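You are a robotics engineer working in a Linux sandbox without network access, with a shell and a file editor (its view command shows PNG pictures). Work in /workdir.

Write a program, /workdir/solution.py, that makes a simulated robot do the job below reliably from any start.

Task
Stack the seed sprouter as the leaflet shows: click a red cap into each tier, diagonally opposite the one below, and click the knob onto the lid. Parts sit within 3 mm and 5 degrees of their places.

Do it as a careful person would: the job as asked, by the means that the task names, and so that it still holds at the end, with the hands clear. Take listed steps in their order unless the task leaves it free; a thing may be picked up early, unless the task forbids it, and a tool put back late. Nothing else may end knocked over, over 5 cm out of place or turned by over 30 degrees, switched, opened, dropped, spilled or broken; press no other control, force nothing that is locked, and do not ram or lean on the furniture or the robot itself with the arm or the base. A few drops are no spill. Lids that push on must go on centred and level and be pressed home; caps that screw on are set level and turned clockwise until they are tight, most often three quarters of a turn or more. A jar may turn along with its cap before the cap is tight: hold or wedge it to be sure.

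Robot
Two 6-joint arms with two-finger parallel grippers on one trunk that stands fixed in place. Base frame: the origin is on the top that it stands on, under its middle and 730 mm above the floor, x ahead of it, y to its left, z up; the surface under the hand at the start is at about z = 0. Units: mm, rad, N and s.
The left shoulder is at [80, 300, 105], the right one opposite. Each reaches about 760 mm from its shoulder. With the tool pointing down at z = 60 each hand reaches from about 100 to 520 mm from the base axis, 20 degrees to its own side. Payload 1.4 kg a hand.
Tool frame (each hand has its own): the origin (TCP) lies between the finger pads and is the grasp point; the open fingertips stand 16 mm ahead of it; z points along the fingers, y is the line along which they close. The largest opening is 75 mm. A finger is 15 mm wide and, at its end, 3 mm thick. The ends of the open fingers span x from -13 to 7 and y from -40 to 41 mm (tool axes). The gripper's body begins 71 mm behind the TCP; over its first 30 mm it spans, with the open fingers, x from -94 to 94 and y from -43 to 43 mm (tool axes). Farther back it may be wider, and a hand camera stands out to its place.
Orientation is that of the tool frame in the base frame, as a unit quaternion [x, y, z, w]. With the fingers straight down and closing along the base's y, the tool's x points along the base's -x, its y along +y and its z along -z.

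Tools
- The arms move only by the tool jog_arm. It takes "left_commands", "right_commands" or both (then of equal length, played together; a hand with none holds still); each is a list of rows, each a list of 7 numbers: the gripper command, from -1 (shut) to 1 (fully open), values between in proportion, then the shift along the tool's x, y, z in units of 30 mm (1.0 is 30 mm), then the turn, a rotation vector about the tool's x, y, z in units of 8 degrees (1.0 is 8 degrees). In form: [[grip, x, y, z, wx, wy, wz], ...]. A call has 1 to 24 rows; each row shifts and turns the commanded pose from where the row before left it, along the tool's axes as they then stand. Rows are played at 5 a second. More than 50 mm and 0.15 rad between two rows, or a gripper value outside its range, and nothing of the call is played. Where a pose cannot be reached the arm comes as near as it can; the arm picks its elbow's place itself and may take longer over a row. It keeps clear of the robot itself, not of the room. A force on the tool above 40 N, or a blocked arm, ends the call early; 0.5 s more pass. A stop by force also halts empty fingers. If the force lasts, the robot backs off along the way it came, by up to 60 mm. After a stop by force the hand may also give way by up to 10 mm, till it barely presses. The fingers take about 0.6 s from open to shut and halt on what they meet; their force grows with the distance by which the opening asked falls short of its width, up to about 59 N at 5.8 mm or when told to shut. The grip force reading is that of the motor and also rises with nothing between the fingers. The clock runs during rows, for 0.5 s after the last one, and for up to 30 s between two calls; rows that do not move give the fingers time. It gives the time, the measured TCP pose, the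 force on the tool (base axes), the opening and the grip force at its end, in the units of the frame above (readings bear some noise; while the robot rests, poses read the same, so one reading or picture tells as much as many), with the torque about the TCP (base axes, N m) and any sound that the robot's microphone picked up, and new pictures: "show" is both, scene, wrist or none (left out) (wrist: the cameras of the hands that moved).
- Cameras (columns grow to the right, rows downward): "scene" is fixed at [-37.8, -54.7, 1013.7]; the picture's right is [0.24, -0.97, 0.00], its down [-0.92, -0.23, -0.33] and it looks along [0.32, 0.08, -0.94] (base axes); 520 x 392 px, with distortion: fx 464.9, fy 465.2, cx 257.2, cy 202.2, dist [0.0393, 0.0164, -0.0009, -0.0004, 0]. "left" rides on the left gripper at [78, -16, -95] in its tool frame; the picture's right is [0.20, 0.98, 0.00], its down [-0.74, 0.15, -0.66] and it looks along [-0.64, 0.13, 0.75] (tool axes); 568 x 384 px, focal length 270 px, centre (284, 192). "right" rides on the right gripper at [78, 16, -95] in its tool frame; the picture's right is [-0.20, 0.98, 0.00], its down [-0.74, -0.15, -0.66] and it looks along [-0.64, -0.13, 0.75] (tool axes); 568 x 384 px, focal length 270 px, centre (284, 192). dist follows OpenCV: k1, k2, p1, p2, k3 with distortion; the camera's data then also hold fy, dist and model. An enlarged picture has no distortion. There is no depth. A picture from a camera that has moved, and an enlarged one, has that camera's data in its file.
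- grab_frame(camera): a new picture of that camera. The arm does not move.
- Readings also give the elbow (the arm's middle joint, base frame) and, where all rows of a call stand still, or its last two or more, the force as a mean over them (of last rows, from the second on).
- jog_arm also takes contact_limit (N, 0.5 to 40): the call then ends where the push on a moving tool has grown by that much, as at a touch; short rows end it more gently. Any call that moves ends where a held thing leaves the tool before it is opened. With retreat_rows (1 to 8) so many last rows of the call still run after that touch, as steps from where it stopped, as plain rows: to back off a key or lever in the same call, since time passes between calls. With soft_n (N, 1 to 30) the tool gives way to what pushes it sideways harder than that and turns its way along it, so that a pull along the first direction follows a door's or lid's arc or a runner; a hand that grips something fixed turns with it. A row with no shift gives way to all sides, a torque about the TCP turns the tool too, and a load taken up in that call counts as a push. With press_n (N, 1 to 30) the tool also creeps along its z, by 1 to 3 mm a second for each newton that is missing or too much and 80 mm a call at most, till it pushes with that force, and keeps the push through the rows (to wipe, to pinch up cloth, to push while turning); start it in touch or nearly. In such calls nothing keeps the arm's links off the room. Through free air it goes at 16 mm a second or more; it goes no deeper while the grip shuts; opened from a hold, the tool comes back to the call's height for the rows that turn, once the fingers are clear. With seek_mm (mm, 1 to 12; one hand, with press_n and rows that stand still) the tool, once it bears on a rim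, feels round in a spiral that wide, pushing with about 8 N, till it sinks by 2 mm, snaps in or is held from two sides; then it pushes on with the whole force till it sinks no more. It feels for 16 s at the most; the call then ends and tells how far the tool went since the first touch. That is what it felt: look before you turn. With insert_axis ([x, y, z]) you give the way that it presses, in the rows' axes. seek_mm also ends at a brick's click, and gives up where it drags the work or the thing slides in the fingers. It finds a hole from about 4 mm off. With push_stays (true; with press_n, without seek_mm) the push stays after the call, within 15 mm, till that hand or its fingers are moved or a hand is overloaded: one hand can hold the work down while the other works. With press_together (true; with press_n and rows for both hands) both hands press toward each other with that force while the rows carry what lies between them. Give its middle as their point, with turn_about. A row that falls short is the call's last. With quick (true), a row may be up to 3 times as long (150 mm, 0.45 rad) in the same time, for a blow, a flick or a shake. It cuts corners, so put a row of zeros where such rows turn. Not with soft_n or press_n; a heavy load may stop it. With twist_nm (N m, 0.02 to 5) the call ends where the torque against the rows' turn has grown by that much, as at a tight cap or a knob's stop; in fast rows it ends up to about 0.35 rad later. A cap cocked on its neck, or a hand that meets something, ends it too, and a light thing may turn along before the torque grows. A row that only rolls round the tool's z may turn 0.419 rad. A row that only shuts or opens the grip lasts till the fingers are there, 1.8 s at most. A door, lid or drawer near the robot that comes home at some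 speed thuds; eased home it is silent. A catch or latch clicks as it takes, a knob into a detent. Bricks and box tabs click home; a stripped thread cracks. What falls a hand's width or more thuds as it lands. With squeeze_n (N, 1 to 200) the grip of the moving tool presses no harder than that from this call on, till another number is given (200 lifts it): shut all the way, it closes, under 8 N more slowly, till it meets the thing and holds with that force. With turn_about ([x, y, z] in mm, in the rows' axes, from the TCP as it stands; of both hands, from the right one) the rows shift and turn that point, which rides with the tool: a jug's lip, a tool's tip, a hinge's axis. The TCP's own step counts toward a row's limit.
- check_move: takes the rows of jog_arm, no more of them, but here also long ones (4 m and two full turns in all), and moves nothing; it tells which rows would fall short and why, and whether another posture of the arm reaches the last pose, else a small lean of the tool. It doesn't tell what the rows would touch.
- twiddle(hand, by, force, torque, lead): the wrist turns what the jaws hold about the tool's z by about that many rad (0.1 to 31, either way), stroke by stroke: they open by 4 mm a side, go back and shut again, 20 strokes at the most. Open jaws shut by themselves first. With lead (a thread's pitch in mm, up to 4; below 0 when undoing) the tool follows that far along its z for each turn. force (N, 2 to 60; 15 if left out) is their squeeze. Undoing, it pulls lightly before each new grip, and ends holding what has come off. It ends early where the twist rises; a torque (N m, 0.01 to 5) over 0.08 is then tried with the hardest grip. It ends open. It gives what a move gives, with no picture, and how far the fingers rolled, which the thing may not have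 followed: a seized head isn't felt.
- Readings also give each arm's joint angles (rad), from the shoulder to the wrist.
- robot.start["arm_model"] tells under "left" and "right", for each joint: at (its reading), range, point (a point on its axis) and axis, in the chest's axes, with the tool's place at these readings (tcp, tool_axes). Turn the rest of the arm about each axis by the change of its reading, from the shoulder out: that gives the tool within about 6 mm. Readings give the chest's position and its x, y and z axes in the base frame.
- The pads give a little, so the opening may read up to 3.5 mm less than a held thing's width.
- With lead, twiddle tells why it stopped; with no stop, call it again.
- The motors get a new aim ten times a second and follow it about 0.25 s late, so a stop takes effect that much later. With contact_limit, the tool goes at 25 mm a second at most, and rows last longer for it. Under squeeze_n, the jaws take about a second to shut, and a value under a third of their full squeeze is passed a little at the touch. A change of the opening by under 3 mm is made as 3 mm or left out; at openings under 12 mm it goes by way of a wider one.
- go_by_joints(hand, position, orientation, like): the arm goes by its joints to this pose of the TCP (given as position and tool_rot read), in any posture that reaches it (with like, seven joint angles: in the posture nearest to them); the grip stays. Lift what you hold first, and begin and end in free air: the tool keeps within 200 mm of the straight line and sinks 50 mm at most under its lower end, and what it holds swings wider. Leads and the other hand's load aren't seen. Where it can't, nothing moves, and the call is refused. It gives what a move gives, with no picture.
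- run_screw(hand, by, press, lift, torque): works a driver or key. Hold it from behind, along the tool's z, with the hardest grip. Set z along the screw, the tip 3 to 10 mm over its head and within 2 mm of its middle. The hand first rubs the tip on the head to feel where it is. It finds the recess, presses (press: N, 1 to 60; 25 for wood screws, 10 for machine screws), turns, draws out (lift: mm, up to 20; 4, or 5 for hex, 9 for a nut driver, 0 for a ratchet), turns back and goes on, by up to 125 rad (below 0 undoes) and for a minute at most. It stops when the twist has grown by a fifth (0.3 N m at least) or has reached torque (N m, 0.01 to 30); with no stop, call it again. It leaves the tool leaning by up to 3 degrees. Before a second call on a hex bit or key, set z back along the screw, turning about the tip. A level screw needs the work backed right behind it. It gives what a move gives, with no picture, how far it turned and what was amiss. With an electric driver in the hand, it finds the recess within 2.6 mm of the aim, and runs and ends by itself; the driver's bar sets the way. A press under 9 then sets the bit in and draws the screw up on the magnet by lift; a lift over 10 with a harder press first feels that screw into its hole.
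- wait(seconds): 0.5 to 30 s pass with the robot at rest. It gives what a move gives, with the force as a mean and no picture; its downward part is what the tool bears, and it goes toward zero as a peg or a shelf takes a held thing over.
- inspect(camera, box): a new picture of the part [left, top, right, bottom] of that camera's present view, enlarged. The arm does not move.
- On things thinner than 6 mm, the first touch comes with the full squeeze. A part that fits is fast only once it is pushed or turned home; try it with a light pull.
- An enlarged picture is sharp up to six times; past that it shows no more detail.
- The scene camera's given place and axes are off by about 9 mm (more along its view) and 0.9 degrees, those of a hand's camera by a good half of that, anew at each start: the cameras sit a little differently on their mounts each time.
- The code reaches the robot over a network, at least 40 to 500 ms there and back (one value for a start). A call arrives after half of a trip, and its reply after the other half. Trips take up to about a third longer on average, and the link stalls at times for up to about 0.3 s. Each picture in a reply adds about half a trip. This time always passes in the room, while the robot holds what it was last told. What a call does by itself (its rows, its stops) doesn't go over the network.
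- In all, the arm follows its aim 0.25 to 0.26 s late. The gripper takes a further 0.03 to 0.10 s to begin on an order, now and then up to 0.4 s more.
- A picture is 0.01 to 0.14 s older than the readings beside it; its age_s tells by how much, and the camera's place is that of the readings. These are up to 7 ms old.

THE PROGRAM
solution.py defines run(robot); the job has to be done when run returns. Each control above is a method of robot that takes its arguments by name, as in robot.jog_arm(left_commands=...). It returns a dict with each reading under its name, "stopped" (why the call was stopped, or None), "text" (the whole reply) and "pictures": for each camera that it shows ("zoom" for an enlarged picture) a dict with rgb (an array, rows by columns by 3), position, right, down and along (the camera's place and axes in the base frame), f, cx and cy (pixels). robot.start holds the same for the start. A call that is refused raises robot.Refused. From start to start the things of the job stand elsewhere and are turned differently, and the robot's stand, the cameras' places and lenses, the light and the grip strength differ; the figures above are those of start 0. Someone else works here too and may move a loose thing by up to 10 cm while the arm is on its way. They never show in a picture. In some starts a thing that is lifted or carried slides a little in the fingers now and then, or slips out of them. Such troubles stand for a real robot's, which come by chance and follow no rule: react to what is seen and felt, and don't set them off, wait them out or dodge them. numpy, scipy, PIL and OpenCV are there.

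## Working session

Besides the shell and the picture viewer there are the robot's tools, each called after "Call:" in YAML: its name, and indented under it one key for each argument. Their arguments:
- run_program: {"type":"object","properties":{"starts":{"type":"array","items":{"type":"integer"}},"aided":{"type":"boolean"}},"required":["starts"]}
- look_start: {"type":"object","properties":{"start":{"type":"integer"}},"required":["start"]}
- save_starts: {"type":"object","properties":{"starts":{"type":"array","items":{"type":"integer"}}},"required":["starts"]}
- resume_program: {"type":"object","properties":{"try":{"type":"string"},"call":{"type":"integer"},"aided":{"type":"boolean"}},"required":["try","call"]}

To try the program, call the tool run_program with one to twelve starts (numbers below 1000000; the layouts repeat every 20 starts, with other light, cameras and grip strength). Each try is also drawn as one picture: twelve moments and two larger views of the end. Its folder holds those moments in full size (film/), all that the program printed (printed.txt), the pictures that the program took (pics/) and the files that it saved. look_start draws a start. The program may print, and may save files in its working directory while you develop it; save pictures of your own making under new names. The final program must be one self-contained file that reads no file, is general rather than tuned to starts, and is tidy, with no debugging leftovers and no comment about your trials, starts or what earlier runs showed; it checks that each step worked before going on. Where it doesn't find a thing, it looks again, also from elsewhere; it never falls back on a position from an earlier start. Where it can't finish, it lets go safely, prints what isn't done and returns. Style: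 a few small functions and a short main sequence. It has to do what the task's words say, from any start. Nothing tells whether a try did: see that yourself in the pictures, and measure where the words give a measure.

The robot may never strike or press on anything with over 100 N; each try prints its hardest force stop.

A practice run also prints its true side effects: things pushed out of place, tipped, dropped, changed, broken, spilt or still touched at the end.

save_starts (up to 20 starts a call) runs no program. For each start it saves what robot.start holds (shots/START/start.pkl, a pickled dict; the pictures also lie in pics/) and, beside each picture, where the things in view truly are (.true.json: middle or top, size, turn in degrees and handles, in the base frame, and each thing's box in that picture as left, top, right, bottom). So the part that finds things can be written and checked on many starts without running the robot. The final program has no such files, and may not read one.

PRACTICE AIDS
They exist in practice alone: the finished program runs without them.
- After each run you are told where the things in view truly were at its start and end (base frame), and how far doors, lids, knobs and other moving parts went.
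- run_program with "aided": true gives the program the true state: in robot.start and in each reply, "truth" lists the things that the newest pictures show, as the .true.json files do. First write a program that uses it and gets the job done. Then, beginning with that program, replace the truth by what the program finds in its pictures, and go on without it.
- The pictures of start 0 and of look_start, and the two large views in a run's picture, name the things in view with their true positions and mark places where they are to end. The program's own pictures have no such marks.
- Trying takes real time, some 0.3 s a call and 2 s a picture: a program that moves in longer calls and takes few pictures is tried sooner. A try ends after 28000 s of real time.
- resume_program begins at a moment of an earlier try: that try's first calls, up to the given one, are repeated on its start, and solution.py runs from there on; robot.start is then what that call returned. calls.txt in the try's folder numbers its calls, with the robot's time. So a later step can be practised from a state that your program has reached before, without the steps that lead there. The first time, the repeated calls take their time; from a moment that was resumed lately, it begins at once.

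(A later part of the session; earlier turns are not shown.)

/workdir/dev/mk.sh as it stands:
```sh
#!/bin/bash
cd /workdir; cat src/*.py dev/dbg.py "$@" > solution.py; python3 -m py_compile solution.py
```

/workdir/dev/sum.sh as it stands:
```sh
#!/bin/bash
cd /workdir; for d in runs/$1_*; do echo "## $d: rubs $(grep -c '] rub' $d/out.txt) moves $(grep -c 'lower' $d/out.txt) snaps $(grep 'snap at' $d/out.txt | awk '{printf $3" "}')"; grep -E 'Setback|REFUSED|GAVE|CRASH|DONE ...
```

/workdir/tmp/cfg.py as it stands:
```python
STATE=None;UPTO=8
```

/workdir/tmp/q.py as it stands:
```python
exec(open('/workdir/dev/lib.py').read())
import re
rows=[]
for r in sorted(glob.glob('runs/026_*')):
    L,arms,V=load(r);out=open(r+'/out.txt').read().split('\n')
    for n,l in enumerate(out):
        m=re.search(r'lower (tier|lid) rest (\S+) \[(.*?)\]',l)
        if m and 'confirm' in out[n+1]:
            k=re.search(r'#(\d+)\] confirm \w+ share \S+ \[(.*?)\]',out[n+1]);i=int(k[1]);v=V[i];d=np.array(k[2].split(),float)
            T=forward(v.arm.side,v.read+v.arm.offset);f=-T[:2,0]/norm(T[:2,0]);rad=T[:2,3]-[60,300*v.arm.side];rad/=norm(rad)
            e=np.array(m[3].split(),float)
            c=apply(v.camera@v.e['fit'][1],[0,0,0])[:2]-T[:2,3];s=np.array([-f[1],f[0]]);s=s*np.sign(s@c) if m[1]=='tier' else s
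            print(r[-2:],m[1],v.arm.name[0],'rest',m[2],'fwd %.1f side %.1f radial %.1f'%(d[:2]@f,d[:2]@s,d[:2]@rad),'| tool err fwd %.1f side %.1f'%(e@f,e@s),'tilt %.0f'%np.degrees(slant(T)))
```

Call:
run_program:
  starts: [71,72,73,74,75,76,77,78,79,62]
  aided: true

```text
start 71: the program ran to its end; ended at 1209 s after 678 calls; force stops 0; side effects: none; picture: runs/028_start71/film.png
truly, at the start (base frame, mm): sprouter base middle [270.0, -176.0, 25.0], turned -41.0 degrees; sprouting tier middle [168.0, 52.0, 32.0], turned -90.0 degrees; sprouting tier middle [374.0, 94.0, 32.0], turned -180.0 degrees; sprouting tier middle [168.0, -452.0, 32.0], turned -90.0 degrees; sprouter lid middle [336.0, -505.0, 22.0], turned -85.0 degrees; siphon cap middle [114.0, 164.0, 19.0], turned -136.0 degrees; siphon cap middle [310.0, 0.0, 19.0], turned 113.0 degrees; siphon cap middle [133.0, -601.0, 19.0], turned 139.0 degrees; sprouter knob middle [220.0, -632.0, 14.0], turned 114.0 degrees; leaflet middle [510.0, -200.0, 133.0], turned -90.0 degrees; sprouter tray board middle [245.0, 100.0, 5.0], turned -90.0 degrees; sprouter lid board middle [245.0, -500.0, 5.0], turned -90.0 degrees
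truly, at the end (base frame, mm): sprouter base middle [268.0, -176.0, 25.0], turned -40.0 degrees; sprouting tier middle [268.0, -177.0, 65.0], turned 50.0 degrees; sprouting tier middle [267.0, -176.0, 102.0], turned -130.0 degrees; sprouting tier middle [266.0, -175.0, 139.0], turned 51.0 degrees; sprouter lid middle [267.0, -175.0, 166.0], turned -40.0 degrees; sprouter knob middle [267.0, -175.0, 179.0], turned 158.0 degrees; sprouter lid board middle [245.0, -500.0, 5.0], turned -90.0 degrees
DONE

start 72: the program ran to its end; ended at 2874 s after 1381 calls; force stops 0; side effects: none; picture: runs/028_start72/film.png
truly, at the start (base frame, mm): sprouter base middle [245.0, -27.0, 25.0], turned -36.0 degrees; sprouting tier middle [249.0, 255.0, 32.0], turned 13.0 degrees; sprouting tier middle [421.0, 354.0, 32.0], turned -13.0 degrees; sprouting tier middle [256.0, -363.0, 32.0], turned 2.0 degrees; sprouter lid middle [418.0, -227.0, 22.0], turned -2.0 degrees; siphon cap middle [245.0, 443.0, 9.0], turned 172.0 degrees; siphon cap middle [428.0, 239.0, 19.0], turned 30.0 degrees; siphon cap middle [149.0, -331.0, 9.0], turned -58.0 degrees; sprouter knob middle [392.0, -374.0, 24.0], turned -155.0 degrees; sprouter tray board middle [345.0, 300.0, 5.0], turned -90.0 degrees; sprouter lid board middle [331.0, -294.0, 5.0], turned -88.0 degrees; leaflet middle [610.0, 0.0, 133.0], turned -90.0 degrees
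truly, at the end (base frame, mm): sprouter base middle [245.0, -28.0, 25.0], turned -37.0 degrees; sprouting tier middle [245.0, -29.0, 65.0], turned 53.0 degrees; sprouting tier middle [244.0, -29.0, 102.0], turned -127.0 degrees; sprouting tier middle [243.0, -29.0, 139.0], turned 53.0 degrees; sprouter lid middle [242.0, -29.0, 166.0], turned 53.0 degrees; siphon cap middle [239.0, 11.0, 58.0], turned -126.0 degrees; sprouter knob middle [242.0, -29.0, 179.0], turned -19.0 degrees; sprouter tray board middle [345.0, 300.0, 5.0], turned -90.0 degrees; sprouter lid board middle [331.0, -294.0, 5.0], turned -88.0 degrees
DONE

start 73: the program ran to its end; ended at 1304 s after 761 calls; force stops 0; side effects: none; picture: runs/028_start73/film.png
truly, at the start (base frame, mm): sprouter base middle [286.0, -90.0, 25.0], turned 130.0 degrees; sprouting tier middle [250.0, 184.0, 32.0], turned -94.0 degrees; sprouting tier middle [466.0, 230.0, 32.0], turned 107.0 degrees; sprouting tier middle [266.0, -393.0, 32.0], turned -93.0 degrees; sprouter lid middle [487.0, -462.0, 22.0], turned -145.0 degrees; siphon cap middle [249.0, 290.0, 19.0], turned 71.0 degrees; siphon cap middle [361.0, 324.0, 19.0], turned 97.0 degrees; siphon cap middle [214.0, -516.0, 19.0], turned -80.0 degrees; sprouter knob middle [357.0, -515.0, 24.0], turned 15.0 degrees; sprouter tray board middle [331.0, 226.0, 5.0], turned -94.0 degrees; sprouter lid board middle [341.0, -445.0, 5.0], turned -93.0 degrees; leaflet middle [606.0, -81.0, 133.0], turned -91.0 degrees
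truly, at the end (base frame, mm): sprouter base middle [283.0, -94.0, 25.0], turned 130.0 degrees; sprouting tier middle [281.0, -95.0, 102.0], turned -141.0 degrees; sprouting tier middle [281.0, -95.0, 139.0], turned 40.0 degrees; sprouting tier middle [282.0, -95.0, 65.0], turned 39.0 degrees; sprouter lid middle [280.0, -95.0, 166.0], turned -140.0 degrees; siphon cap middle [286.0, -55.0, 58.0], turned 100.0 degrees; sprouter knob middle [280.0, -95.0, 179.0], turned 80.0 degrees; sprouter lid board middle [341.0, -444.0, 5.0], turned -93.0 degrees; sprouter tray board middle [331.0, 226.0, 5.0], turned -94.0 degrees
DONE

start 74: the program ran to its end; ended at 1452 s after 901 calls; force stops 0; side effects: none; picture: runs/028_start74/film.png
truly, at the start (base frame, mm): sprouter base middle [243.0, -27.0, 25.0], turned -127.0 degrees; sprouting tier middle [259.0, 226.0, 32.0], turned -117.0 degrees; sprouting tier middle [462.0, 314.0, 32.0], turned 1.0 degrees; sprouting tier middle [268.0, -252.0, 32.0], turned -90.0 degrees; sprouter lid middle [460.0, -339.0, 22.0], turned -165.0 degrees; siphon cap middle [167.0, 365.0, 9.0], turned 108.0 degrees; siphon cap middle [359.0, 403.0, 19.0], turned -120.0 degrees; siphon cap middle [163.0, -373.0, 9.0], turned 22.0 degrees; sprouter knob middle [448.0, -127.0, 14.0], turned 141.0 degrees; sprouter tray board middle [345.0, 300.0, 5.0], turned -90.0 degrees; sprouter lid board middle [345.0, -300.0, 5.0], turned -90.0 degrees; leaflet middle [610.0, 0.0, 133.0], turned -90.0 degrees; press spring middle [442.0, 489.0, -210.0], turned -90.0 degrees; press spring middle [494.0, 489.0, -210.0], turned -90.0 degrees; press bar board middle [562.0, 399.0, -226.0], turned -90.0 degrees; whey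 pan middle [617.0, 444.0, -216.0], turned 0.0 degrees
truly, at the end (base frame, mm): sprouter base middle [242.0, -28.0, 25.0], turned -127.0 degrees; sprouting tier middle [240.0, -28.0, 102.0], turned 143.0 degrees; sprouting tier middle [241.0, -28.0, 65.0], turned -37.0 degrees; sprouting tier middle [239.0, -29.0, 139.0], turned -38.0 degrees; sprouter lid middle [238.0, -29.0, 166.0], turned -128.0 degrees; siphon cap middle [280.0, -23.0, 58.0], turned 155.0 degrees; sprouter knob middle [238.0, -29.0, 179.0], turned 39.0 degrees; sprouter lid board middle [345.0, -300.0, 5.0], turned -90.0 degrees; sprouter tray board middle [345.0, 300.0, 5.0], turned -90.0 degrees
DONE

start 75: the program ran to its end; ended at 1381 s after 745 calls; force stops 0; side effects: none; picture: runs/028_start75/film.png
truly, at the start (base frame, mm): sprouter base middle [341.0, -43.0, 25.0], turned 134.0 degrees; sprouting tier middle [251.0, 228.0, 32.0], turned 11.0 degrees; sprouting tier middle [494.0, 304.0, 31.0], turned -12.0 degrees; sprouting tier middle [272.0, -257.0, 32.0], turned -90.0 degrees; sprouter lid middle [518.0, -305.0, 19.0], turned -14.0 degrees; siphon cap middle [204.0, 332.0, 19.0], turned -23.0 degrees; siphon cap middle [365.0, 418.0, 9.0], turned -32.0 degrees; sprouter knob middle [320.0, -418.0, 24.0], turned -86.0 degrees; sprouter tray board middle [339.0, 283.0, 5.0], turned -88.0 degrees; sprouter lid board middle [348.0, -306.0, 5.0], turned -90.0 degrees; leaflet middle [610.0, 0.0, 133.0], turned -90.0 degrees
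truly, at the end (base frame, mm): sprouter base middle [340.0, -43.0, 25.0], turned 134.0 degrees; sprouting tier middle [339.0, -43.0, 65.0], turned 44.0 degrees; sprouting tier middle [337.0, -42.0, 139.0], turned 44.0 degrees; sprouting tier middle [338.0, -42.0, 102.0], turned -136.0 degrees; sprouter lid middle [336.0, -42.0, 166.0], turned 44.0 degrees; siphon cap middle [338.0, -3.0, 132.0], turned -122.0 degrees; sprouter knob middle [336.0, -42.0, 179.0], turned -41.0 degrees; sprouter tray board middle [339.0, 283.0, 5.0], turned -88.0 degrees; sprouter lid board middle [348.0, -306.0, 5.0], turned -90.0 degrees
DONE

start 76: the program ran to its end; ended at 1420 s after 874 calls; force stops 0; side effects: none; picture: runs/028_start76/film.png
truly, at the start (base frame, mm): sprouter base middle [255.0, 2.0, 25.0], turned 178.0 degrees; sprouting tier middle [238.0, 311.0, 32.0], turned 79.0 degrees; sprouting tier middle [459.0, 347.0, 32.0], turned 115.0 degrees; sprouting tier middle [263.0, -255.0, 32.0], turned -87.0 degrees; sprouter lid middle [457.0, -343.0, 22.0], turned -47.0 degrees; siphon cap middle [245.0, 441.0, 9.0], turned 106.0 degrees; siphon cap middle [351.0, 433.0, 9.0], turned -2.0 degrees; siphon cap middle [186.0, -406.0, 13.0], turned -176.0 degrees; sprouter knob middle [282.0, -516.0, 14.0], turned 166.0 degrees; sprouter tray board middle [339.0, 301.0, 5.0], turned -89.0 degrees; sprouter lid board middle [342.0, -299.0, 5.0], turned -87.0 degrees; leaflet middle [610.0, 0.0, 133.0], turned -90.0 degrees
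truly, at the end (base frame, mm): sprouter base middle [252.0, 0.0, 25.0], turned 179.0 degrees; sprouting tier middle [250.0, 0.0, 139.0], turned 89.0 degrees; sprouting tier middle [252.0, 0.0, 65.0], turned 89.0 degrees; sprouting tier middle [251.0, 0.0, 102.0], turned -91.0 degrees; sprouter lid middle [249.0, 1.0, 166.0], turned 0.0 degrees; siphon cap middle [278.0, -28.0, 95.0], turned -83.0 degrees; siphon cap middle [224.0, 28.0, 58.0], turned -76.0 degrees; sprouter knob middle [249.0, 1.0, 179.0], turned 162.0 degrees; sprouter tray board middle [339.0, 301.0, 5.0], turned -89.0 degrees; sprouter lid board middle [342.0, -299.0, 5.0], turned -87.0 degrees
DONE

start 77: the program ran to its end; ended at 1323 s after 873 calls; force stops 0; side effects: none; picture: runs/028_start77/film.png
truly, at the start (base frame, mm): sprouter base middle [304.0, -180.0, 25.0], turned -67.0 degrees; sprouting tier middle [248.0, 87.0, 32.0], turned -90.0 degrees; sprouting tier middle [402.0, 88.0, 32.0], turned -90.0 degrees; sprouting tier middle [254.0, -407.0, 32.0], turned -88.0 degrees; sprouter lid middle [457.0, -461.0, 22.0], turned 22.0 degrees; siphon cap middle [184.0, 198.0, 19.0], turned -1.0 degrees; siphon cap middle [389.0, 251.0, 19.0], turned 59.0 degrees; siphon cap middle [249.0, -504.0, 19.0], turned 90.0 degrees; sprouter knob middle [387.0, -587.0, 14.0], turned -177.0 degrees; sprouter tray board middle [324.0, 135.0, 5.0], turned -90.0 degrees; sprouter lid board middle [332.0, -452.0, 5.0], turned -88.0 degrees
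truly, at the end (base frame, mm): sprouter base middle [304.0, -179.0, 25.0], turned -67.0 degrees; sprouting tier middle [304.0, -177.0, 102.0], turned -157.0 degrees; sprouting tier middle [304.0, -176.0, 139.0], turned 23.0 degrees; sprouting tier middle [305.0, -178.0, 65.0], turned 23.0 degrees; sprouter lid middle [304.0, -176.0, 166.0], turned 23.0 degrees; siphon cap middle [289.0, -214.0, 95.0], turned 64.0 degrees; sprouter knob middle [304.0, -176.0, 179.0], turned 69.0 degrees; sprouter lid board middle [332.0, -452.0, 5.0], turned -88.0 degrees
DONE

start 78: the program ran to its end; ended at 213 s after 91 calls; force stops 0; side effects: none; picture: runs/028_start78/film.png
truly, at the start (base frame, mm): sprouter base middle [298.0, -275.0, 25.0], turned -36.0 degrees; sprouting tier middle [208.0, 81.0, 32.0], turned -94.0 degrees; sprouting tier middle [354.0, 13.0, 32.0], turned 165.0 degrees; sprouting tier middle [221.0, -525.0, 32.0], turned -86.0 degrees; sprouter lid middle [380.0, -621.0, 22.0], turned 83.0 degrees; siphon cap middle [159.0, 234.0, 19.0], turned 82.0 degrees; siphon cap middle [410.0, 112.0, 19.0], turned 99.0 degrees; siphon cap middle [109.0, -528.0, 9.0], turned -30.0 degrees; sprouter knob middle [354.0, -508.0, 24.0], turned 6.0 degrees; leaflet middle [560.0, -200.0, 133.0], turned -90.0 degrees; sprouter tray board middle [288.0, 123.0, 5.0], turned -94.0 degrees; sprouter lid board middle [301.0, -568.0, 5.0], turned -86.0 degrees
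truly, at the end (base frame, mm): sprouter base middle [298.0, -275.0, 25.0], turned -36.0 degrees; sprouting tier middle [208.0, 81.0, 32.0], turned -94.0 degrees; sprouting tier middle [354.0, 13.0, 32.0], turned 165.0 degrees; sprouting tier middle [221.0, -525.0, 32.0], turned -86.0 degrees; sprouter lid middle [380.0, -621.0, 22.0], turned 83.0 degrees; siphon cap middle [410.0, 112.0, 19.0], turned 99.0 degrees; siphon cap middle [109.0, -528.0, 9.0], turned -30.0 degrees; sprouter lid board middle [301.0, -568.0, 5.0], turned -86.0 degrees; leaflet middle [560.0, -200.0, 133.0], turned -90.0 degrees; sprouter tray board middle [288.0, 123.0, 5.0], turned -94.0 degrees
solution.py:1011: RuntimeWarning: invalid value encountered in cast
  return View(arm, arm.robot.inspect(camera=arm.name, box=np.r_[low, low + size].astype(int).tolist())['pictures']['zoom'])
CRASH -9223372036854775808 is not a number from 0 to 568

start 79: the program ran to its end; ended at 1780 s after 1020 calls; force stops 0; side effects: none; picture: runs/028_start79/film.png
truly, at the start (base frame, mm): sprouter base middle [236.0, -147.0, 25.0], turned -113.0 degrees; sprouting tier middle [215.0, 205.0, 32.0], turned -88.0 degrees; sprouting tier middle [369.0, 212.0, 32.0], turned -88.0 degrees; sprouting tier middle [238.0, -350.0, 32.0], turned -90.0 degrees; sprouter lid middle [392.0, -351.0, 22.0], turned -90.0 degrees; siphon cap middle [151.0, 392.0, 11.0], turned 50.0 degrees; siphon cap middle [347.0, 338.0, 19.0], turned -15.0 degrees; sprouter knob middle [361.0, -456.0, 24.0], turned 32.0 degrees; sprouter tray board middle [290.0, 257.0, 5.0], turned -88.0 degrees; sprouter lid board middle [315.0, -399.0, 5.0], turned -90.0 degrees; leaflet middle [560.0, -50.0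, 133.0], turned -90.0 degrees
truly, at the end (base frame, mm): sprouter base middle [231.0, -154.0, 25.0], turned -110.0 degrees; sprouting tier middle [230.0, -156.0, 102.0], turned -110.0 degrees; sprouting tier middle [229.0, -156.0, 139.0], turned 70.0 degrees; sprouting tier middle [230.0, -155.0, 65.0], turned 70.0 degrees; sprouter lid middle [230.0, -155.0, 166.0], turned -20.0 degrees; siphon cap middle [246.0, -192.0, 95.0], turned -50.0 degrees; sprouter knob middle [230.0, -155.0, 179.0], turned 179.0 degrees; sprouter lid board middle [315.0, -399.0, 5.0], turned -90.0 degrees; sprouter tray board middle [290.0, 257.0, 5.0], turned -88.0 degrees
DONE

start 62: the program ran to its end; ended at 1173 s after 763 calls; force stops 0; side effects: none; picture: runs/028_start62/film.png
truly, at the start (base frame, mm): sprouter base middle [245.0, -25.0, 25.0], turned 151.0 degrees; sprouting tier middle [268.0, 252.0, 32.0], turned -90.0 degrees; sprouting tier middle [422.0, 252.0, 32.0], turned -90.0 degrees; sprouting tier middle [270.0, -266.0, 32.0], turned -90.0 degrees; sprouter lid middle [485.0, -312.0, 22.0], turned -103.0 degrees; siphon cap middle [172.0, 329.0, 9.0], turned 55.0 degrees; siphon cap middle [428.0, 379.0, 19.0], turned -54.0 degrees; siphon cap middle [179.0, -381.0, 9.0], turned 111.0 degrees; sprouter knob middle [327.0, -433.0, 24.0], turned 63.0 degrees; sprouter tray board middle [345.0, 300.0, 5.0], turned -90.0 degrees; sprouter lid board middle [347.0, -314.0, 5.0], turned -90.0 degrees; leaflet middle [610.0, 0.0, 133.0], turned -90.0 degrees
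truly, at the end (base frame, mm): sprouter base middle [244.0, -25.0, 25.0], turned 151.0 degrees; sprouting tier middle [242.0, -26.0, 102.0], turned -119.0 degrees; sprouting tier middle [242.0, -27.0, 139.0], turned 61.0 degrees; sprouting tier middle [243.0, -26.0, 65.0], turned 62.0 degrees; sprouter lid middle [242.0, -27.0, 166.0], turned -28.0 degrees; siphon cap middle [232.0, 12.0, 58.0], turned -109.0 degrees; sprouter knob middle [242.0, -27.0, 179.0], turned -153.0 degrees; sprouter lid board middle [347.0, -314.0, 5.0], turned -90.0 degrees; sprouter tray board middle [345.0, 300.0, 5.0], turned -90.0 degrees
DONE
```

```bash
cd /workdir; dev/sum.sh 028 170 14
```

```text
## runs/028_start62: rubs 1 moves 14 snaps 23 20 17 26 
  [call 223 jog_arm says: stopped in row 9 (left hand): the held thing left the tool; the commanded pose is now the measured one ]
Setback: the left arm stopped on its way: stopped in row 9 (left hand): the held thing left the tool; the commanded pose is now the measured one
DONE calls 762 cpu 56
END b(0,0,25;0/0) c(-12,37,58;100/0) t(-1,-1,65;271/0) t(-2,-1,102;90/0) t(-2,-2,139;270/0) l(-2,-2,166;181/0) k(-2,-2,179;56/0)
## runs/028_start71: rubs 1 moves 13 snaps 17 20 14 17 
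DONE calls 677 cpu 40
END b(0,0,25;0/0) t(0,-1,65;90/0) t(-1,0,102;270/0) t(-2,1,139;91/0) l(-1,1,166;0/0) k(-1,1,179;198/0)
## runs/028_start72: rubs 2 moves 14 snaps 23 17 23 23 
  [169 #61] examine knob False [-2000.     0.    14.] lean 0 yaw 0 ([392.0, -374.0, 24.0], -155.0, 0, [10.0, 38.0])
  [697 #105] examine knob False [-2000.     0.    14.] lean 0 yaw 0 ([392.0, -374.0, 24.0], -155.0, 0, [10.0, 38.0])
  [717 #113] examine knob False [ 217.9 -511.1   17. ] lean 0 yaw 0 ([392.0, -374.0, 24.0], -155.0, 0, [10.0, 38.0])
  [743 #124] examine knob False [558.8  61.2  17. ] lean 0 yaw 0 ([392.0, -374.0, 24.0], -155.0, 0, [10.0, 38.0])
Setback: a knob is not to be found
  [751 #127] examine knob False [-2000.     0.    14.] lean 0 yaw 0 ([392.0, -374.0, 24.0], -155.0, 0, [10.0, 38.0])
  [770 #135] examine knob False [ 216.7 -514.3   17. ] lean 0 yaw 0 ([392.0, -374.0, 24.0], -155.0, 0, [10.0, 38.0])
  [806 #151] examine knob False [ 401.1 -358.3   17. ] lean 0 yaw 0 ([328.0, -352.0, 24.0], -155.0, 0, [10.0, 38.0])
Setback: a knob is not to be found
  [808 #151] examine knob False [-2000.     0.    14.] lean 0 yaw 0 ([328.0, -352.0, 24.0], -155.0, 0, [10.0, 38.0])
  [825 #158] examine knob False [ 557.  -116.8   17. ] lean 0 yaw 0 ([328.0, -352.0, 24.0], -155.0, 0, [10.0, 38.0])
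  [847 #168] examine knob False [562.   63.6  17. ] lean 0 yaw 0 ([328.0, -352.0, 24.0], -155.0, 0, [10.0, 38.0])
Setback: a knob is not to be found
  [855 #171] examine knob False [-2000.     0.    14.] lean 0 yaw 0 ([328.0, -352.0, 24.0], -155.0, 0, [10.0, 38.0])
## runs/028_start73: rubs 2 moves 13 snaps 17 20 17 14 
Setback: the cap is not where it was
  [call 272 jog_arm says: stopped in row 7 (left hand): the held thing left the tool; the commanded pose is now the measured one ]
Setback: the left arm stopped on its way: stopped in row 7 (left hand): the held thing left the tool; the commanded pose is now the measured one
  [287 #78] examine cap False [338.2 269.  -18.9] lean 81 yaw 10 ([349.0, 236.0, 21.0], -66.0, 180, [10.0, 32.0])
Setback: the cap is not where it was
DONE calls 760 cpu 54
END b(0,0,25;0/0) c(3,39,58;330/0) t(-1,-1,65;269/0) t(-2,-1,102;89/0) t(-2,-1,139;270/0) l(-3,-1,166;90/0) k(-3,-1,179;310/0)
## runs/028_start74: rubs 2 moves 16 snaps 17 20 20 17 
  [call 337 jog_arm says: stopped in row 4 (right hand): the held thing left the tool; the commanded pose is now the measured one ]
Setback: the right arm stopped on its way: stopped in row 4 (right hand): the held thing left the tool; the commanded pose is now the measured one
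Setback: the cap is not where it was
  [364 #85] examine cap False [284.   89.5   2.9] lean 135 yaw 153 ([293.0, 106.0, 9.0], -112.0, 90, [-4.0, 22.0])
  [call 557 jog_arm says: stopped in row 8 (right hand): the held thing left the tool; the commanded pose is now the measured one ]
Setback: the right arm stopped on its way: stopped in row 8 (right hand): the held thing left the tool; the commanded pose is now the measured one
  [564 #105] examine cap False [ 270.8 -473.2   16. ] lean 0 yaw 1 ([355.0, -445.0, 11.0], -162.0, 0, [0.0, 22.0])
DONE calls 900 cpu 78
END b(0,0,25;0/0) c(38,5,58;282/0) t(-1,0,65;90/0) t(-2,0,102;270/0) t(-3,-1,139;89/0) l(-4,-1,166;-1/0) k(-4,-1,179;166/0)
## runs/028_start75: rubs 0 moves 13 snaps 17 20 14 14 
Setback: the tier is not where it was
Setback: the left hand does not get to its place
Setback: the left hand does not get to its place
DONE calls 744 cpu 50
END b(0,0,25;0/0) t(-1,0,65;270/0) t(-2,1,102;90/0) c(-2,40,132;104/0) t(-3,1,139;270/0) l(-4,1,166;270/0) k(-4,1,179;185/0)
## runs/028_start76: rubs 2 moves 18 snaps 20 23 20 20 
  [141 #51] examine tier False [ 264.7 -254.    31.9] lean 0 yaw -87 ([277.0, -332.0, 32.0], -87.0, 0, [10.0, 54.0])
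  [181 #67] examine tier False [ 264.7 -254.    31.9] lean 0 yaw -87 ([277.0, -332.0, 32.0], -87.0, 0, [10.0, 54.0])
  [call 232 go_by_joints REFUSED it found no way there; nothing moved ]
  [call 234 go_by_joints REFUSED it found no way there; nothing moved ]
  [call 236 go_by_joints REFUSED it found no way there; nothing moved ]
  [call 238 go_by_joints REFUSED it found no way there; nothing moved ]
DONE calls 873 cpu 54
END b(0,0,25;0/0) c(-28,28,58;105/0) t(0,0,65;270/0) c(26,-28,95;98/0) t(-1,0,102;90/0) t(-2,0,139;270/0) l(-3,1,166;181/0) k(-3,1,179;343/0)
## runs/028_start77: rubs 0 moves 15 snaps 17 17 20 20 
Setback: the tier has moved
  [call 220 go_by_joints REFUSED it found no way there; nothing moved ]
  [call 222 go_by_joints REFUSED it found no way there; nothing moved ]
  [call 224 go_by_joints REFUSED it found no way there; nothing moved ]
  [call 226 go_by_joints REFUSED it found no way there; nothing moved ]
  [call 228 go_by_joints REFUSED it found no way there; nothing moved ]
  [call 230 go_by_joints REFUSED it found no way there; nothing moved ]
  [call 232 go_by_joints REFUSED it found no way there; nothing moved ]
  [call 234 go_by_joints REFUSED it found no way there; nothing moved ]
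  [call 236 go_by_joints REFUSED it found no way there; nothing moved ]
  [call 238 go_by_joints REFUSED it found no way there; nothing moved ]
Setback: the right hand does not get to its place
  [call 241 go_by_joints REFUSED it found no way there; nothing moved ]
  [call 242 go_by_joints REFUSED it found no way there; nothing moved ]
## runs/028_start78: rubs 0 moves 0 snaps 
  [call 90 inspect REFUSED -9223372036854775808 is not a number from 0 to 568 ]
CRASH Traceback (most recent call last):
END c(-189,-253,9;6/90) c(112,387,19;135/90) l(82,-346,22;119/0) k(56,-233,24;42/0) b(0,0,25;0/0) t(-90,356,32;302/0) t(56,288,32;201/0) t(-77,-250,32;310/0)
## runs/028_start79: rubs 6 moves 18 snaps 20 17 17 23 
  [call 252 jog_arm says: stopped in row 11 (left hand): the held thing left the tool; the commanded pose is now the measured one ]
Setback: the left arm stopped on its way: stopped in row 11 (left hand): the held thing left the tool; the commanded pose is now the measured one
Setback: the cap is not where it was
Setback: the cap is not where it was
Setback: the cap is not where it was
Setback: the tier does not sit right
Setback: the tier does not go into its seat
  [call 614 jog_arm says: stopped in row 16 (right hand): the held thing left the tool; the commanded pose is now the measured one ]
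Setback: the right arm stopped on its way: stopped in row 16 (right hand): the held thing left the tool; the commanded pose is now the measured one
  [call 635 jog_arm says: stopped in row 4 (left hand): the held thing left the tool; the commanded pose is now the measured one ]
Setback: the left arm stopped on its way: stopped in row 4 (left hand): the held thing left the tool; the commanded pose is now the measured one
  [call 655 jog_arm says: stopped in row 1 (left hand): the held thing left the tool; the commanded pose is now the measured one ]
Setback: the left arm stopped on its way: stopped in row 1 (left hand): the held thing left the tool; the commanded pose is now the measured one
  [call 680 jog_arm says: stopped in row 20 (left hand): the held thing left the tool; the commanded pose is now the measured one ]
```

```bash
cd /workdir && sed -i 's/026_/028_/' tmp/q.py && sed -i 's/share \\S+ \\\[/share [^[]*\\[/' tmp/q.py && python3 tmp/q.py | awk '{print $1,$2,$3,$5,"radial",$11,"tilt",$NF}' | column -c 200; grep -h "snap at" runs/028_*/out.txt | cut -c5-80 | column -c 200; cat runs/028_start78/out.txt | cut -c1-150
```

```text
  [call 90 inspect REFUSED -9223372036854775808 is not a number from 0 to 568 ]
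CRASH Traceback (most recent call last):
  File "solution.py", line 1719, in run
    if not persist(world,survey,tries=3): raise Trouble('survey')
           ~~~~~~~^^^^^^^^^^^^^^^^^^^^^^
  File "solution.py", line 1560, in persist
    if step(world, *arguments):
       ~~~~^^^^^^^^^^^^^^^^^^^
  File "solution.py", line 1094, in survey
    sights += study(arm, sorted(flat, key=lambda p: norm(p.pose[:2, 3] - [60, 300 * arm.side]))[:3])
              ~~~~~^^^^^^^^^^^^^^^^^^^^^^^^^^^^^^^^^^^^^^^^^^^^^^^^^^^^^^^^^^^^^^^^^^^^^^^^^^^^^^^^^
  File "solution.py", line 1062, in study
    view = photograph(arm, corners(part), 20)
  File "solution.py", line 1620, in photograph
    return _photograph(arm,points,margin)
  File "solution.py", line 1011, in photograph
    return View(arm, arm.robot.inspect(camera=arm.name, box=np.r_[low, low + size].astype(int).tolist())['pictures']['zoom'])
                     ~~~~~~~~~~~~~~~~~^^^^^^^^^^^^^^^^^^^^^^^^^^^^^^^^^^^^^^^^^^^^^^^^^^^^^^^^^^^^^^^^^^
  File "solution.py", line 1626, in f
    try: r=getattr(s.robot,n)(**k)
           ~~~~~~~~~~~~~~~~~~^^^^^
           ~~~~~~~~~~~~^^
Refused: -9223372036854775808 is not a number from 0 to 568

state end.pkl at call 90
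END c(-189,-253,9;6/90) c(112,387,19;135/90) l(82,-346,22;119/0) k(56,-233,24;42/0) b(0,0,25;0/0) t(-90,356,32;302/0) t(56,288,32;201/0) t(-77,-250,32bash: column: command not found
bash: column: command not found
```

```bash
cd /workdir && awk '/===== cap 2/,/===== cap 6/' runs/028_start79/out.txt | grep -v PLAN | cut -c1-165 | head -90
```

```text
===== cap 2
  [212 #68] confirm cap share 1.00 [ 1.  -0.4 -0.1  1.  -1.  -0.5] w 41.9
  [230] lower cap rest 0.5 [ 0.4 -0.5] ([235.0, -475.0, 19.0], 170.0, 90, [6.0, 32.0])
  [239 #70] examine cap True [ 230.9 -479.4   20.6] lean 90 yaw -100 ([234.0, -475.0, 19.0], 170.0, 90, [7.0, 32.0])
  [243 #71] confirm cap share 0.98 [-0.2  3.6  1.9 -2.   1.9  0.2] w 42.2
  [call 252 jog_arm says: stopped in row 11 (left hand): the held thing left the tool; the commanded pose is now the measured one ]
Setback: the left arm stopped on its way: stopped in row 11 (left hand): the held thing left the tool; the commanded pose is now the measured one
  [259 #73] examine cap True [241.1 320.7  20.3] lean 1 yaw 53 ([248.0, 315.0, 21.0], 10.0, 0, [10.0, 32.0])
  [266 #74] confirm cap share 0.00 0.00 0.00 0.00 0.00 0.00 None w 41.9
Setback: the cap is not where it was
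  [275 #76] examine cap True [240.8 318.4  20.3] lean 1 yaw 6 ([248.0, 315.0, 21.0], 10.0, 0, [10.0, 32.0])
  [281 #77] confirm cap share 0.00 0.00 0.00 0.00 0.00 0.00 None w 41.9
Setback: the cap is not where it was
  [290 #79] examine cap True [244.2 318.5  21.7] lean 0 yaw 103 ([248.0, 315.0, 21.0], 10.0, 0, [10.0, 32.0])
  [296 #80] confirm cap share 0.00 0.00 0.00 0.00 0.00 0.00 None w 41.9
Setback: the cap is not where it was
  [305 #82] examine cap True [244.1 317.3  21.2] lean 0 yaw 68 ([248.0, 315.0, 21.0], 10.0, 0, [10.0, 32.0])
  [308 #83] confirm cap share 1.00 [-0.3  1.5 -0.4  1.2 -0.4  0. ] w 42.5
  [333] lower cap rest -0.7 [-0.7  0.1] ([248.0, 80.0, 11.0], -98.0, 1, [0.0, 22.0])
  [345 #85] examine cap True [240.8  83.3  11.4] lean 1 yaw 127 ([248.0, 80.0, 11.0], -98.0, 0, [0.0, 22.0])
  [348 #86] confirm cap share 1.00 [ 1.6 -2.1  1.1 -1.2 -1.8  0.5] w 41.9
  [361 #87] check_hold cap share 1.00 [-1.1  0.5  0.  -0.2 -0.  -0.1] w 17.1
  [362 #88] confirm tier share 0.54 [ 0.4 -0.2  0.3  0.8 -0.  -0.3] w 17.1
  [372] lower cap rest 11.9 [ 0.1 -0.4] ([220.0, -109.0, 71.0], 37.0, 0, [60.0, 83.0])
  [373] rub True ([220.0, -112.0, 67.0], 36.0, 1, [55.0, 78.0]) ([235.0, -148.0, 65.0], 68.0, 0, [43.0, 87.0])
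    snap at 20 F [-0.1  0.5 17.6] moved [ 0.4 -1.7 -2.9] slack 0.46
state s2.pkl at call 387
===== tier 3
  [390 #89] confirm tier share 0.87 [-0.1 -3.  -0.   0.6  0.1  0.9] w 26.0
  [394 #90] confirm tier share 0.84 [ 2.1 -2.6  2.8  0.9  0.6  0.1] w 26.0
  [410 #91] check_hold tier share 0.00 0.88 [-0.6 -0.4 -3.   0.4 -0.2 -0.2] w 2.5
  [422] lower tier rest 6.0 [ 1.  -0.1] ([235.0, -148.0, 103.0], -112.0, 1, [80.0, 125.0])
  [431] rub False ([232.0, -154.0, 102.0], -111.0, 0, [80.0, 124.0]) ([232.0, -154.0, 65.0], 69.0, 0, [43.0, 87.0])
  [435 #92] check_hold tier share 0.93 [ 0.4 -0.1 -5.9 -1.   0.   0.2] w 2.5
  [447] lower tier rest 0.9 [3.4 4.2] ([232.0, -154.0, 65.0], 69.0, 0, [43.0, 87.0])
  [453 #93] confirm tier share 0.76 [-0.8  2.3  1.9 -0.9  2.7  0.1] w 14.6
Setback: the tier does not sit right
  [459 #94] confirm tier share 0.84 [ 0.2  1.9 -0.7  0.   0.4 -0. ] w 26.7
  [474 #95] check_hold tier share 0.92 [ 0.5 -0.2  0.2  0.2  0.2 -0.1] w 2.8
  [486] lower tier rest 5.9 [0.1 0.9] ([232.0, -154.0, 65.0], 69.0, 0, [43.0, 87.0])
  [495] rub False ([232.0, -154.0, 65.0], 69.0, 0, [43.0, 87.0]) ([232.0, -154.0, 65.0], 69.0, 0, [43.0, 87.0])
  [499 #96] check_hold tier share 0.90 [ 0.   0.4 -0.1 -0.2  0.5 -0. ] w 2.8
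  [507] lower tier rest 5.8 [ 0.5 -0.3] ([232.0, -154.0, 65.0], 69.0, 0, [43.0, 87.0])
  [516] rub False ([231.0, -154.0, 65.0], 69.0, 0, [43.0, 87.0]) ([231.0, -154.0, 65.0], 69.0, 0, [43.0, 87.0])
  [520 #97] check_hold tier share 0.92 [ 0.1 -0.   0.1  0.1  0.3  0. ] w 2.8
  [528] lower tier rest 6.0 [1.6 0.1] ([231.0, -154.0, 65.0], 69.0, 0, [43.0, 87.0])
  [537] rub False ([232.0, -154.0, 65.0], 69.0, 0, [43.0, 87.0]) ([232.0, -154.0, 65.0], 69.0, 0, [43.0, 87.0])
Setback: the tier does not go into its seat
  [556] lower tier rest -0.4 [ 0.2 -0.2] ([277.0, 5.0, 22.0], -112.0, 0, [0.0, 44.0])
  [563 #98] look tier share 1.03 [-1.5  1.7  1.3 -0.7  0.4  0.3] w 0.0
  [563 #98] examine tier True [274.    6.3  22.7] lean 1 yaw -112 ([277.0, 5.0, 22.0], -112.0, 0, [0.0, 44.0])
  [565 #99] look tier share 0.95 [-2.4 -4.5 -0.1  0.5 -0.2  1.7] w 0.0
  [565 #99] examine tier True [ 229.2 -154.7   64.7] lean 0 yaw 70 ([232.0, -154.0, 65.0], 69.0, 0, [43.0, 87.0])
  [568 #100] confirm tier share 0.92 [ 0.1 -0.1 -0.3  0.3  0.2 -0.4] w 27.0
  [571 #101] confirm tier share 0.95 [-1.1 -0.2 -0.3 -0.1 -0.5 -0. ] w 27.0
  [583 #102] check_hold tier share 0.93 [-0.6  1.1 -4.7 -1.8  0.5 -0.2] w 2.8
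  [594] lower tier rest 0.7 [0.2 0.6] ([232.0, -154.0, 65.0], 69.0, 0, [43.0, 87.0])
  [600 #103] confirm tier share 0.92 [-0.3 -0.5  0.1 -0.4 -0.3 -0.1] w 14.6
state s3.pkl at call 600
===== cap 4
  [605 #104] confirm cap share 0.85 [-1.5 -1.9  0.3  0.5  0.7  0.1] w 41.9
  [call 614 jog_arm says: stopped in row 16 (right hand): the held thing left the tool; the commanded pose is now the measured one ]
Setback: the right arm stopped on its way: stopped in row 16 (right hand): the held thing left the tool; the commanded pose is now the measured one
  [621 #106] examine cap True [ 240.5 -515.    19.5] lean 85 yaw -75 ([243.0, -508.0, 19.0], -165.0, 90, [8.0, 30.0])
  [626 #107] confirm cap share 0.93 [ 3.4 -2.9  0.  -0.8 -0.8  0.2] w 41.9
  [call 635 jog_arm says: stopped in row 4 (left hand): the held thing left the tool; the commanded pose is now the measured one ]
Setback: the left arm stopped on its way: stopped in row 4 (left hand): the held thing left the tool; the commanded pose is now the measured one
  [642 #109] examine cap True [356.  352.4  18. ] lean 90 yaw -142 ([360.0, 346.0, 19.0], -53.0, 90, [10.0, 29.0])
  [645 #110] confirm cap share 0.94 [ 1.6 -1.8  0.7  0.2 -0.6  0.1] w 41.5
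  [call 655 jog_arm says: stopped in row 1 (left hand): the held thing left the tool; the commanded pose is now the measured one ]
Setback: the left arm stopped on its way: stopped in row 1 (left hand): the held thing left the tool; the commanded pose is now the measured one
  [662 #112] examine cap True [350.  189.1  23. ] lean 0 yaw 38 ([352.0, 187.0, 25.0], -103.0, 0, [14.0, 36.0])
  [666 #113] confirm cap share 0.83 [-1.9  1.7 -1.4 -0.8 -0.3 -0. ] w 41.9
  [call 680 jog_arm says: stopped in row 20 (left hand): the held thing left the tool; the commanded pose is now the measured one ]
Setback: the left arm stopped on its way: stopped in row 20 (left hand): the held thing left the tool; the commanded pose is now the measured one
  [690 #116] examine cap True [257.6  96.5   9.4] lean 89 yaw -163 ([260.0, 93.0, 9.0], 106.0, 90, [-1.0, 19.0])
  [696 #117] confirm cap share 0.82 [ 1.6 -1.7  2.2  1.  -1.  -0. ] w 41.9
  [719] lower cap rest 2.7 [0.3 1.2] ([221.0, 97.0, 12.0], -29.0, 6, [0.0, 24.0])
  [731 #119] examine cap True [212.9  98.4  10.8] lean 1 yaw -13 ([220.0, 97.0, 11.0], -28.0, 0, [0.0, 22.0])
  [737 #120] confirm cap share 1.00 [1.4 0.1 1.3 0.  0.1 0. ] w 41.9
  [752 #121] check_hold cap share 1.00 [ 0.1  0.6 -1.  -0.2  0.   0.1] w 16.7
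  [753 #122] confirm tier share 0.48 [ 0.4 -0.9 -0.3 -0.4 -0.1 -0. ] w 16.7
  [771] lower cap rest -0.6 [-0.  0.] ([249.0, -191.0, 96.0], -50.0, 1, [85.0, 107.0])
    snap at 17 F [ 1.1  0.7 15.1] moved [-2.2  1.4 -2.5] slack 0.32
state s4.pkl at call 781
===== tier 5
  [787 #123] confirm tier share 0.93 [ 0.9  0.9 -0.2  0.4 -0.1  0.3] w 27.0
  [call 799 jog_arm says: stopped in row 14 (left hand): the held thing left the tool; the commanded pose is now the measured one ]
Setback: the left arm stopped on its way: stopped in row 14 (left hand): the held thing left the tool; the commanded pose is now the measured one
  [804 #124] look tier share 0.00 None w 0.0
```

```bash
cd /workdir && ls && wc -l src/*.py && cat dev/go.sh && cat dev/main.py && cat dev/sum.sh
```

```text
__pycache__
dev
pics
runs
shots
solution.py
src
start0
tmp
  121 src/a_geom.py
  128 src/b_world.py
  195 src/c_arm.py
  331 src/d_vision.py
  224 src/e_survey.py
  103 src/f_look.py
  131 src/g_plan.py
  130 src/h_find.py
  181 src/i_handle.py
   70 src/j_main.py
 1614 total
#!/bin/bash
# go.sh [state] [upto]
cd /workdir; S=None; [ -n "$1" ] && [ "$1" != - ] && S="'/workdir/runs/$1'"
echo "STATE=$S;UPTO=${2:-8}" > tmp/cfg.py; dev/mk.sh tmp/cfg.py dev/main.py
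import builtins,traceback
_out=open('out.txt','w',buffering=1)
def print(*a,**k): builtins.print(*a,**k,file=_out)
def report(robot):
    t=robot.grab_frame(camera='scene').get('truth')
    if not t: return
    B=[x for x in t if x['name']=='sprouter base']
    if not B: return
    b=np.array(B[0]['centre'])
    print('END',' '.join('%s(%d,%d,%d;%d/%d)'%(NAMES[x['name']][0],*(x['centre']-b*[1,1,0]),(x['yaw']-B[0]['yaw']+1)%360-1,x['tilt']) for x in sorted(t,key=lambda x:x['centre'][2]) if x['name'] in NAMES))
def run(robot):
    robot,world,arms=begin(robot,STATE)
    t0=time.process_time()
    try:
        if not STATE:
            if not persist(world,survey,tries=3): raise Trouble('survey')
            dump_state('sv.pkl',robot,world,arms)
        if not world.stack:
            if not persist(world,take_stock,tries=4): raise Trouble('stock')
            dump_state('s0.pkl',robot,world,arms)
        for kind in ORDER[len(world.stack):UPTO+1]:
            print('=====',kind,len(world.stack))
            if not persist(world,add,kind): persist(world,withdraw,tries=5);raise Trouble(kind)
            dump_state('s%d.pkl'%(len(world.stack)-1),robot,world,arms)
        persist(world,withdraw,tries=5)
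        print('DONE calls',robot.calls,'cpu %.0f'%(time.process_time()-t0));builtins.print('DONE')
    except Trouble as e: print('GAVE UP',e);builtins.print('GAVE UP',len(world.stack),e)
    except Exception as e: print('CRASH',traceback.format_exc());builtins.print('CRASH',e)
    finally:
        dump_state('end.pkl',robot,world,arms);save();report(robot)
#!/bin/bash
cd /workdir; for d in runs/$1_*; do echo "## $d: rubs $(grep -c '] rub' $d/out.txt) moves $(grep -c 'lower' $d/out.txt) snaps $(grep 'snap at' $d/out.txt | awk '{printf $3" "}')"; grep -E 'Setback|REFUSED|GAVE|CRASH|DONE|END|says|Error|examine.*False' $d/out.txt | cut -c1-${2:-170} | head -${3:-12}; done
```

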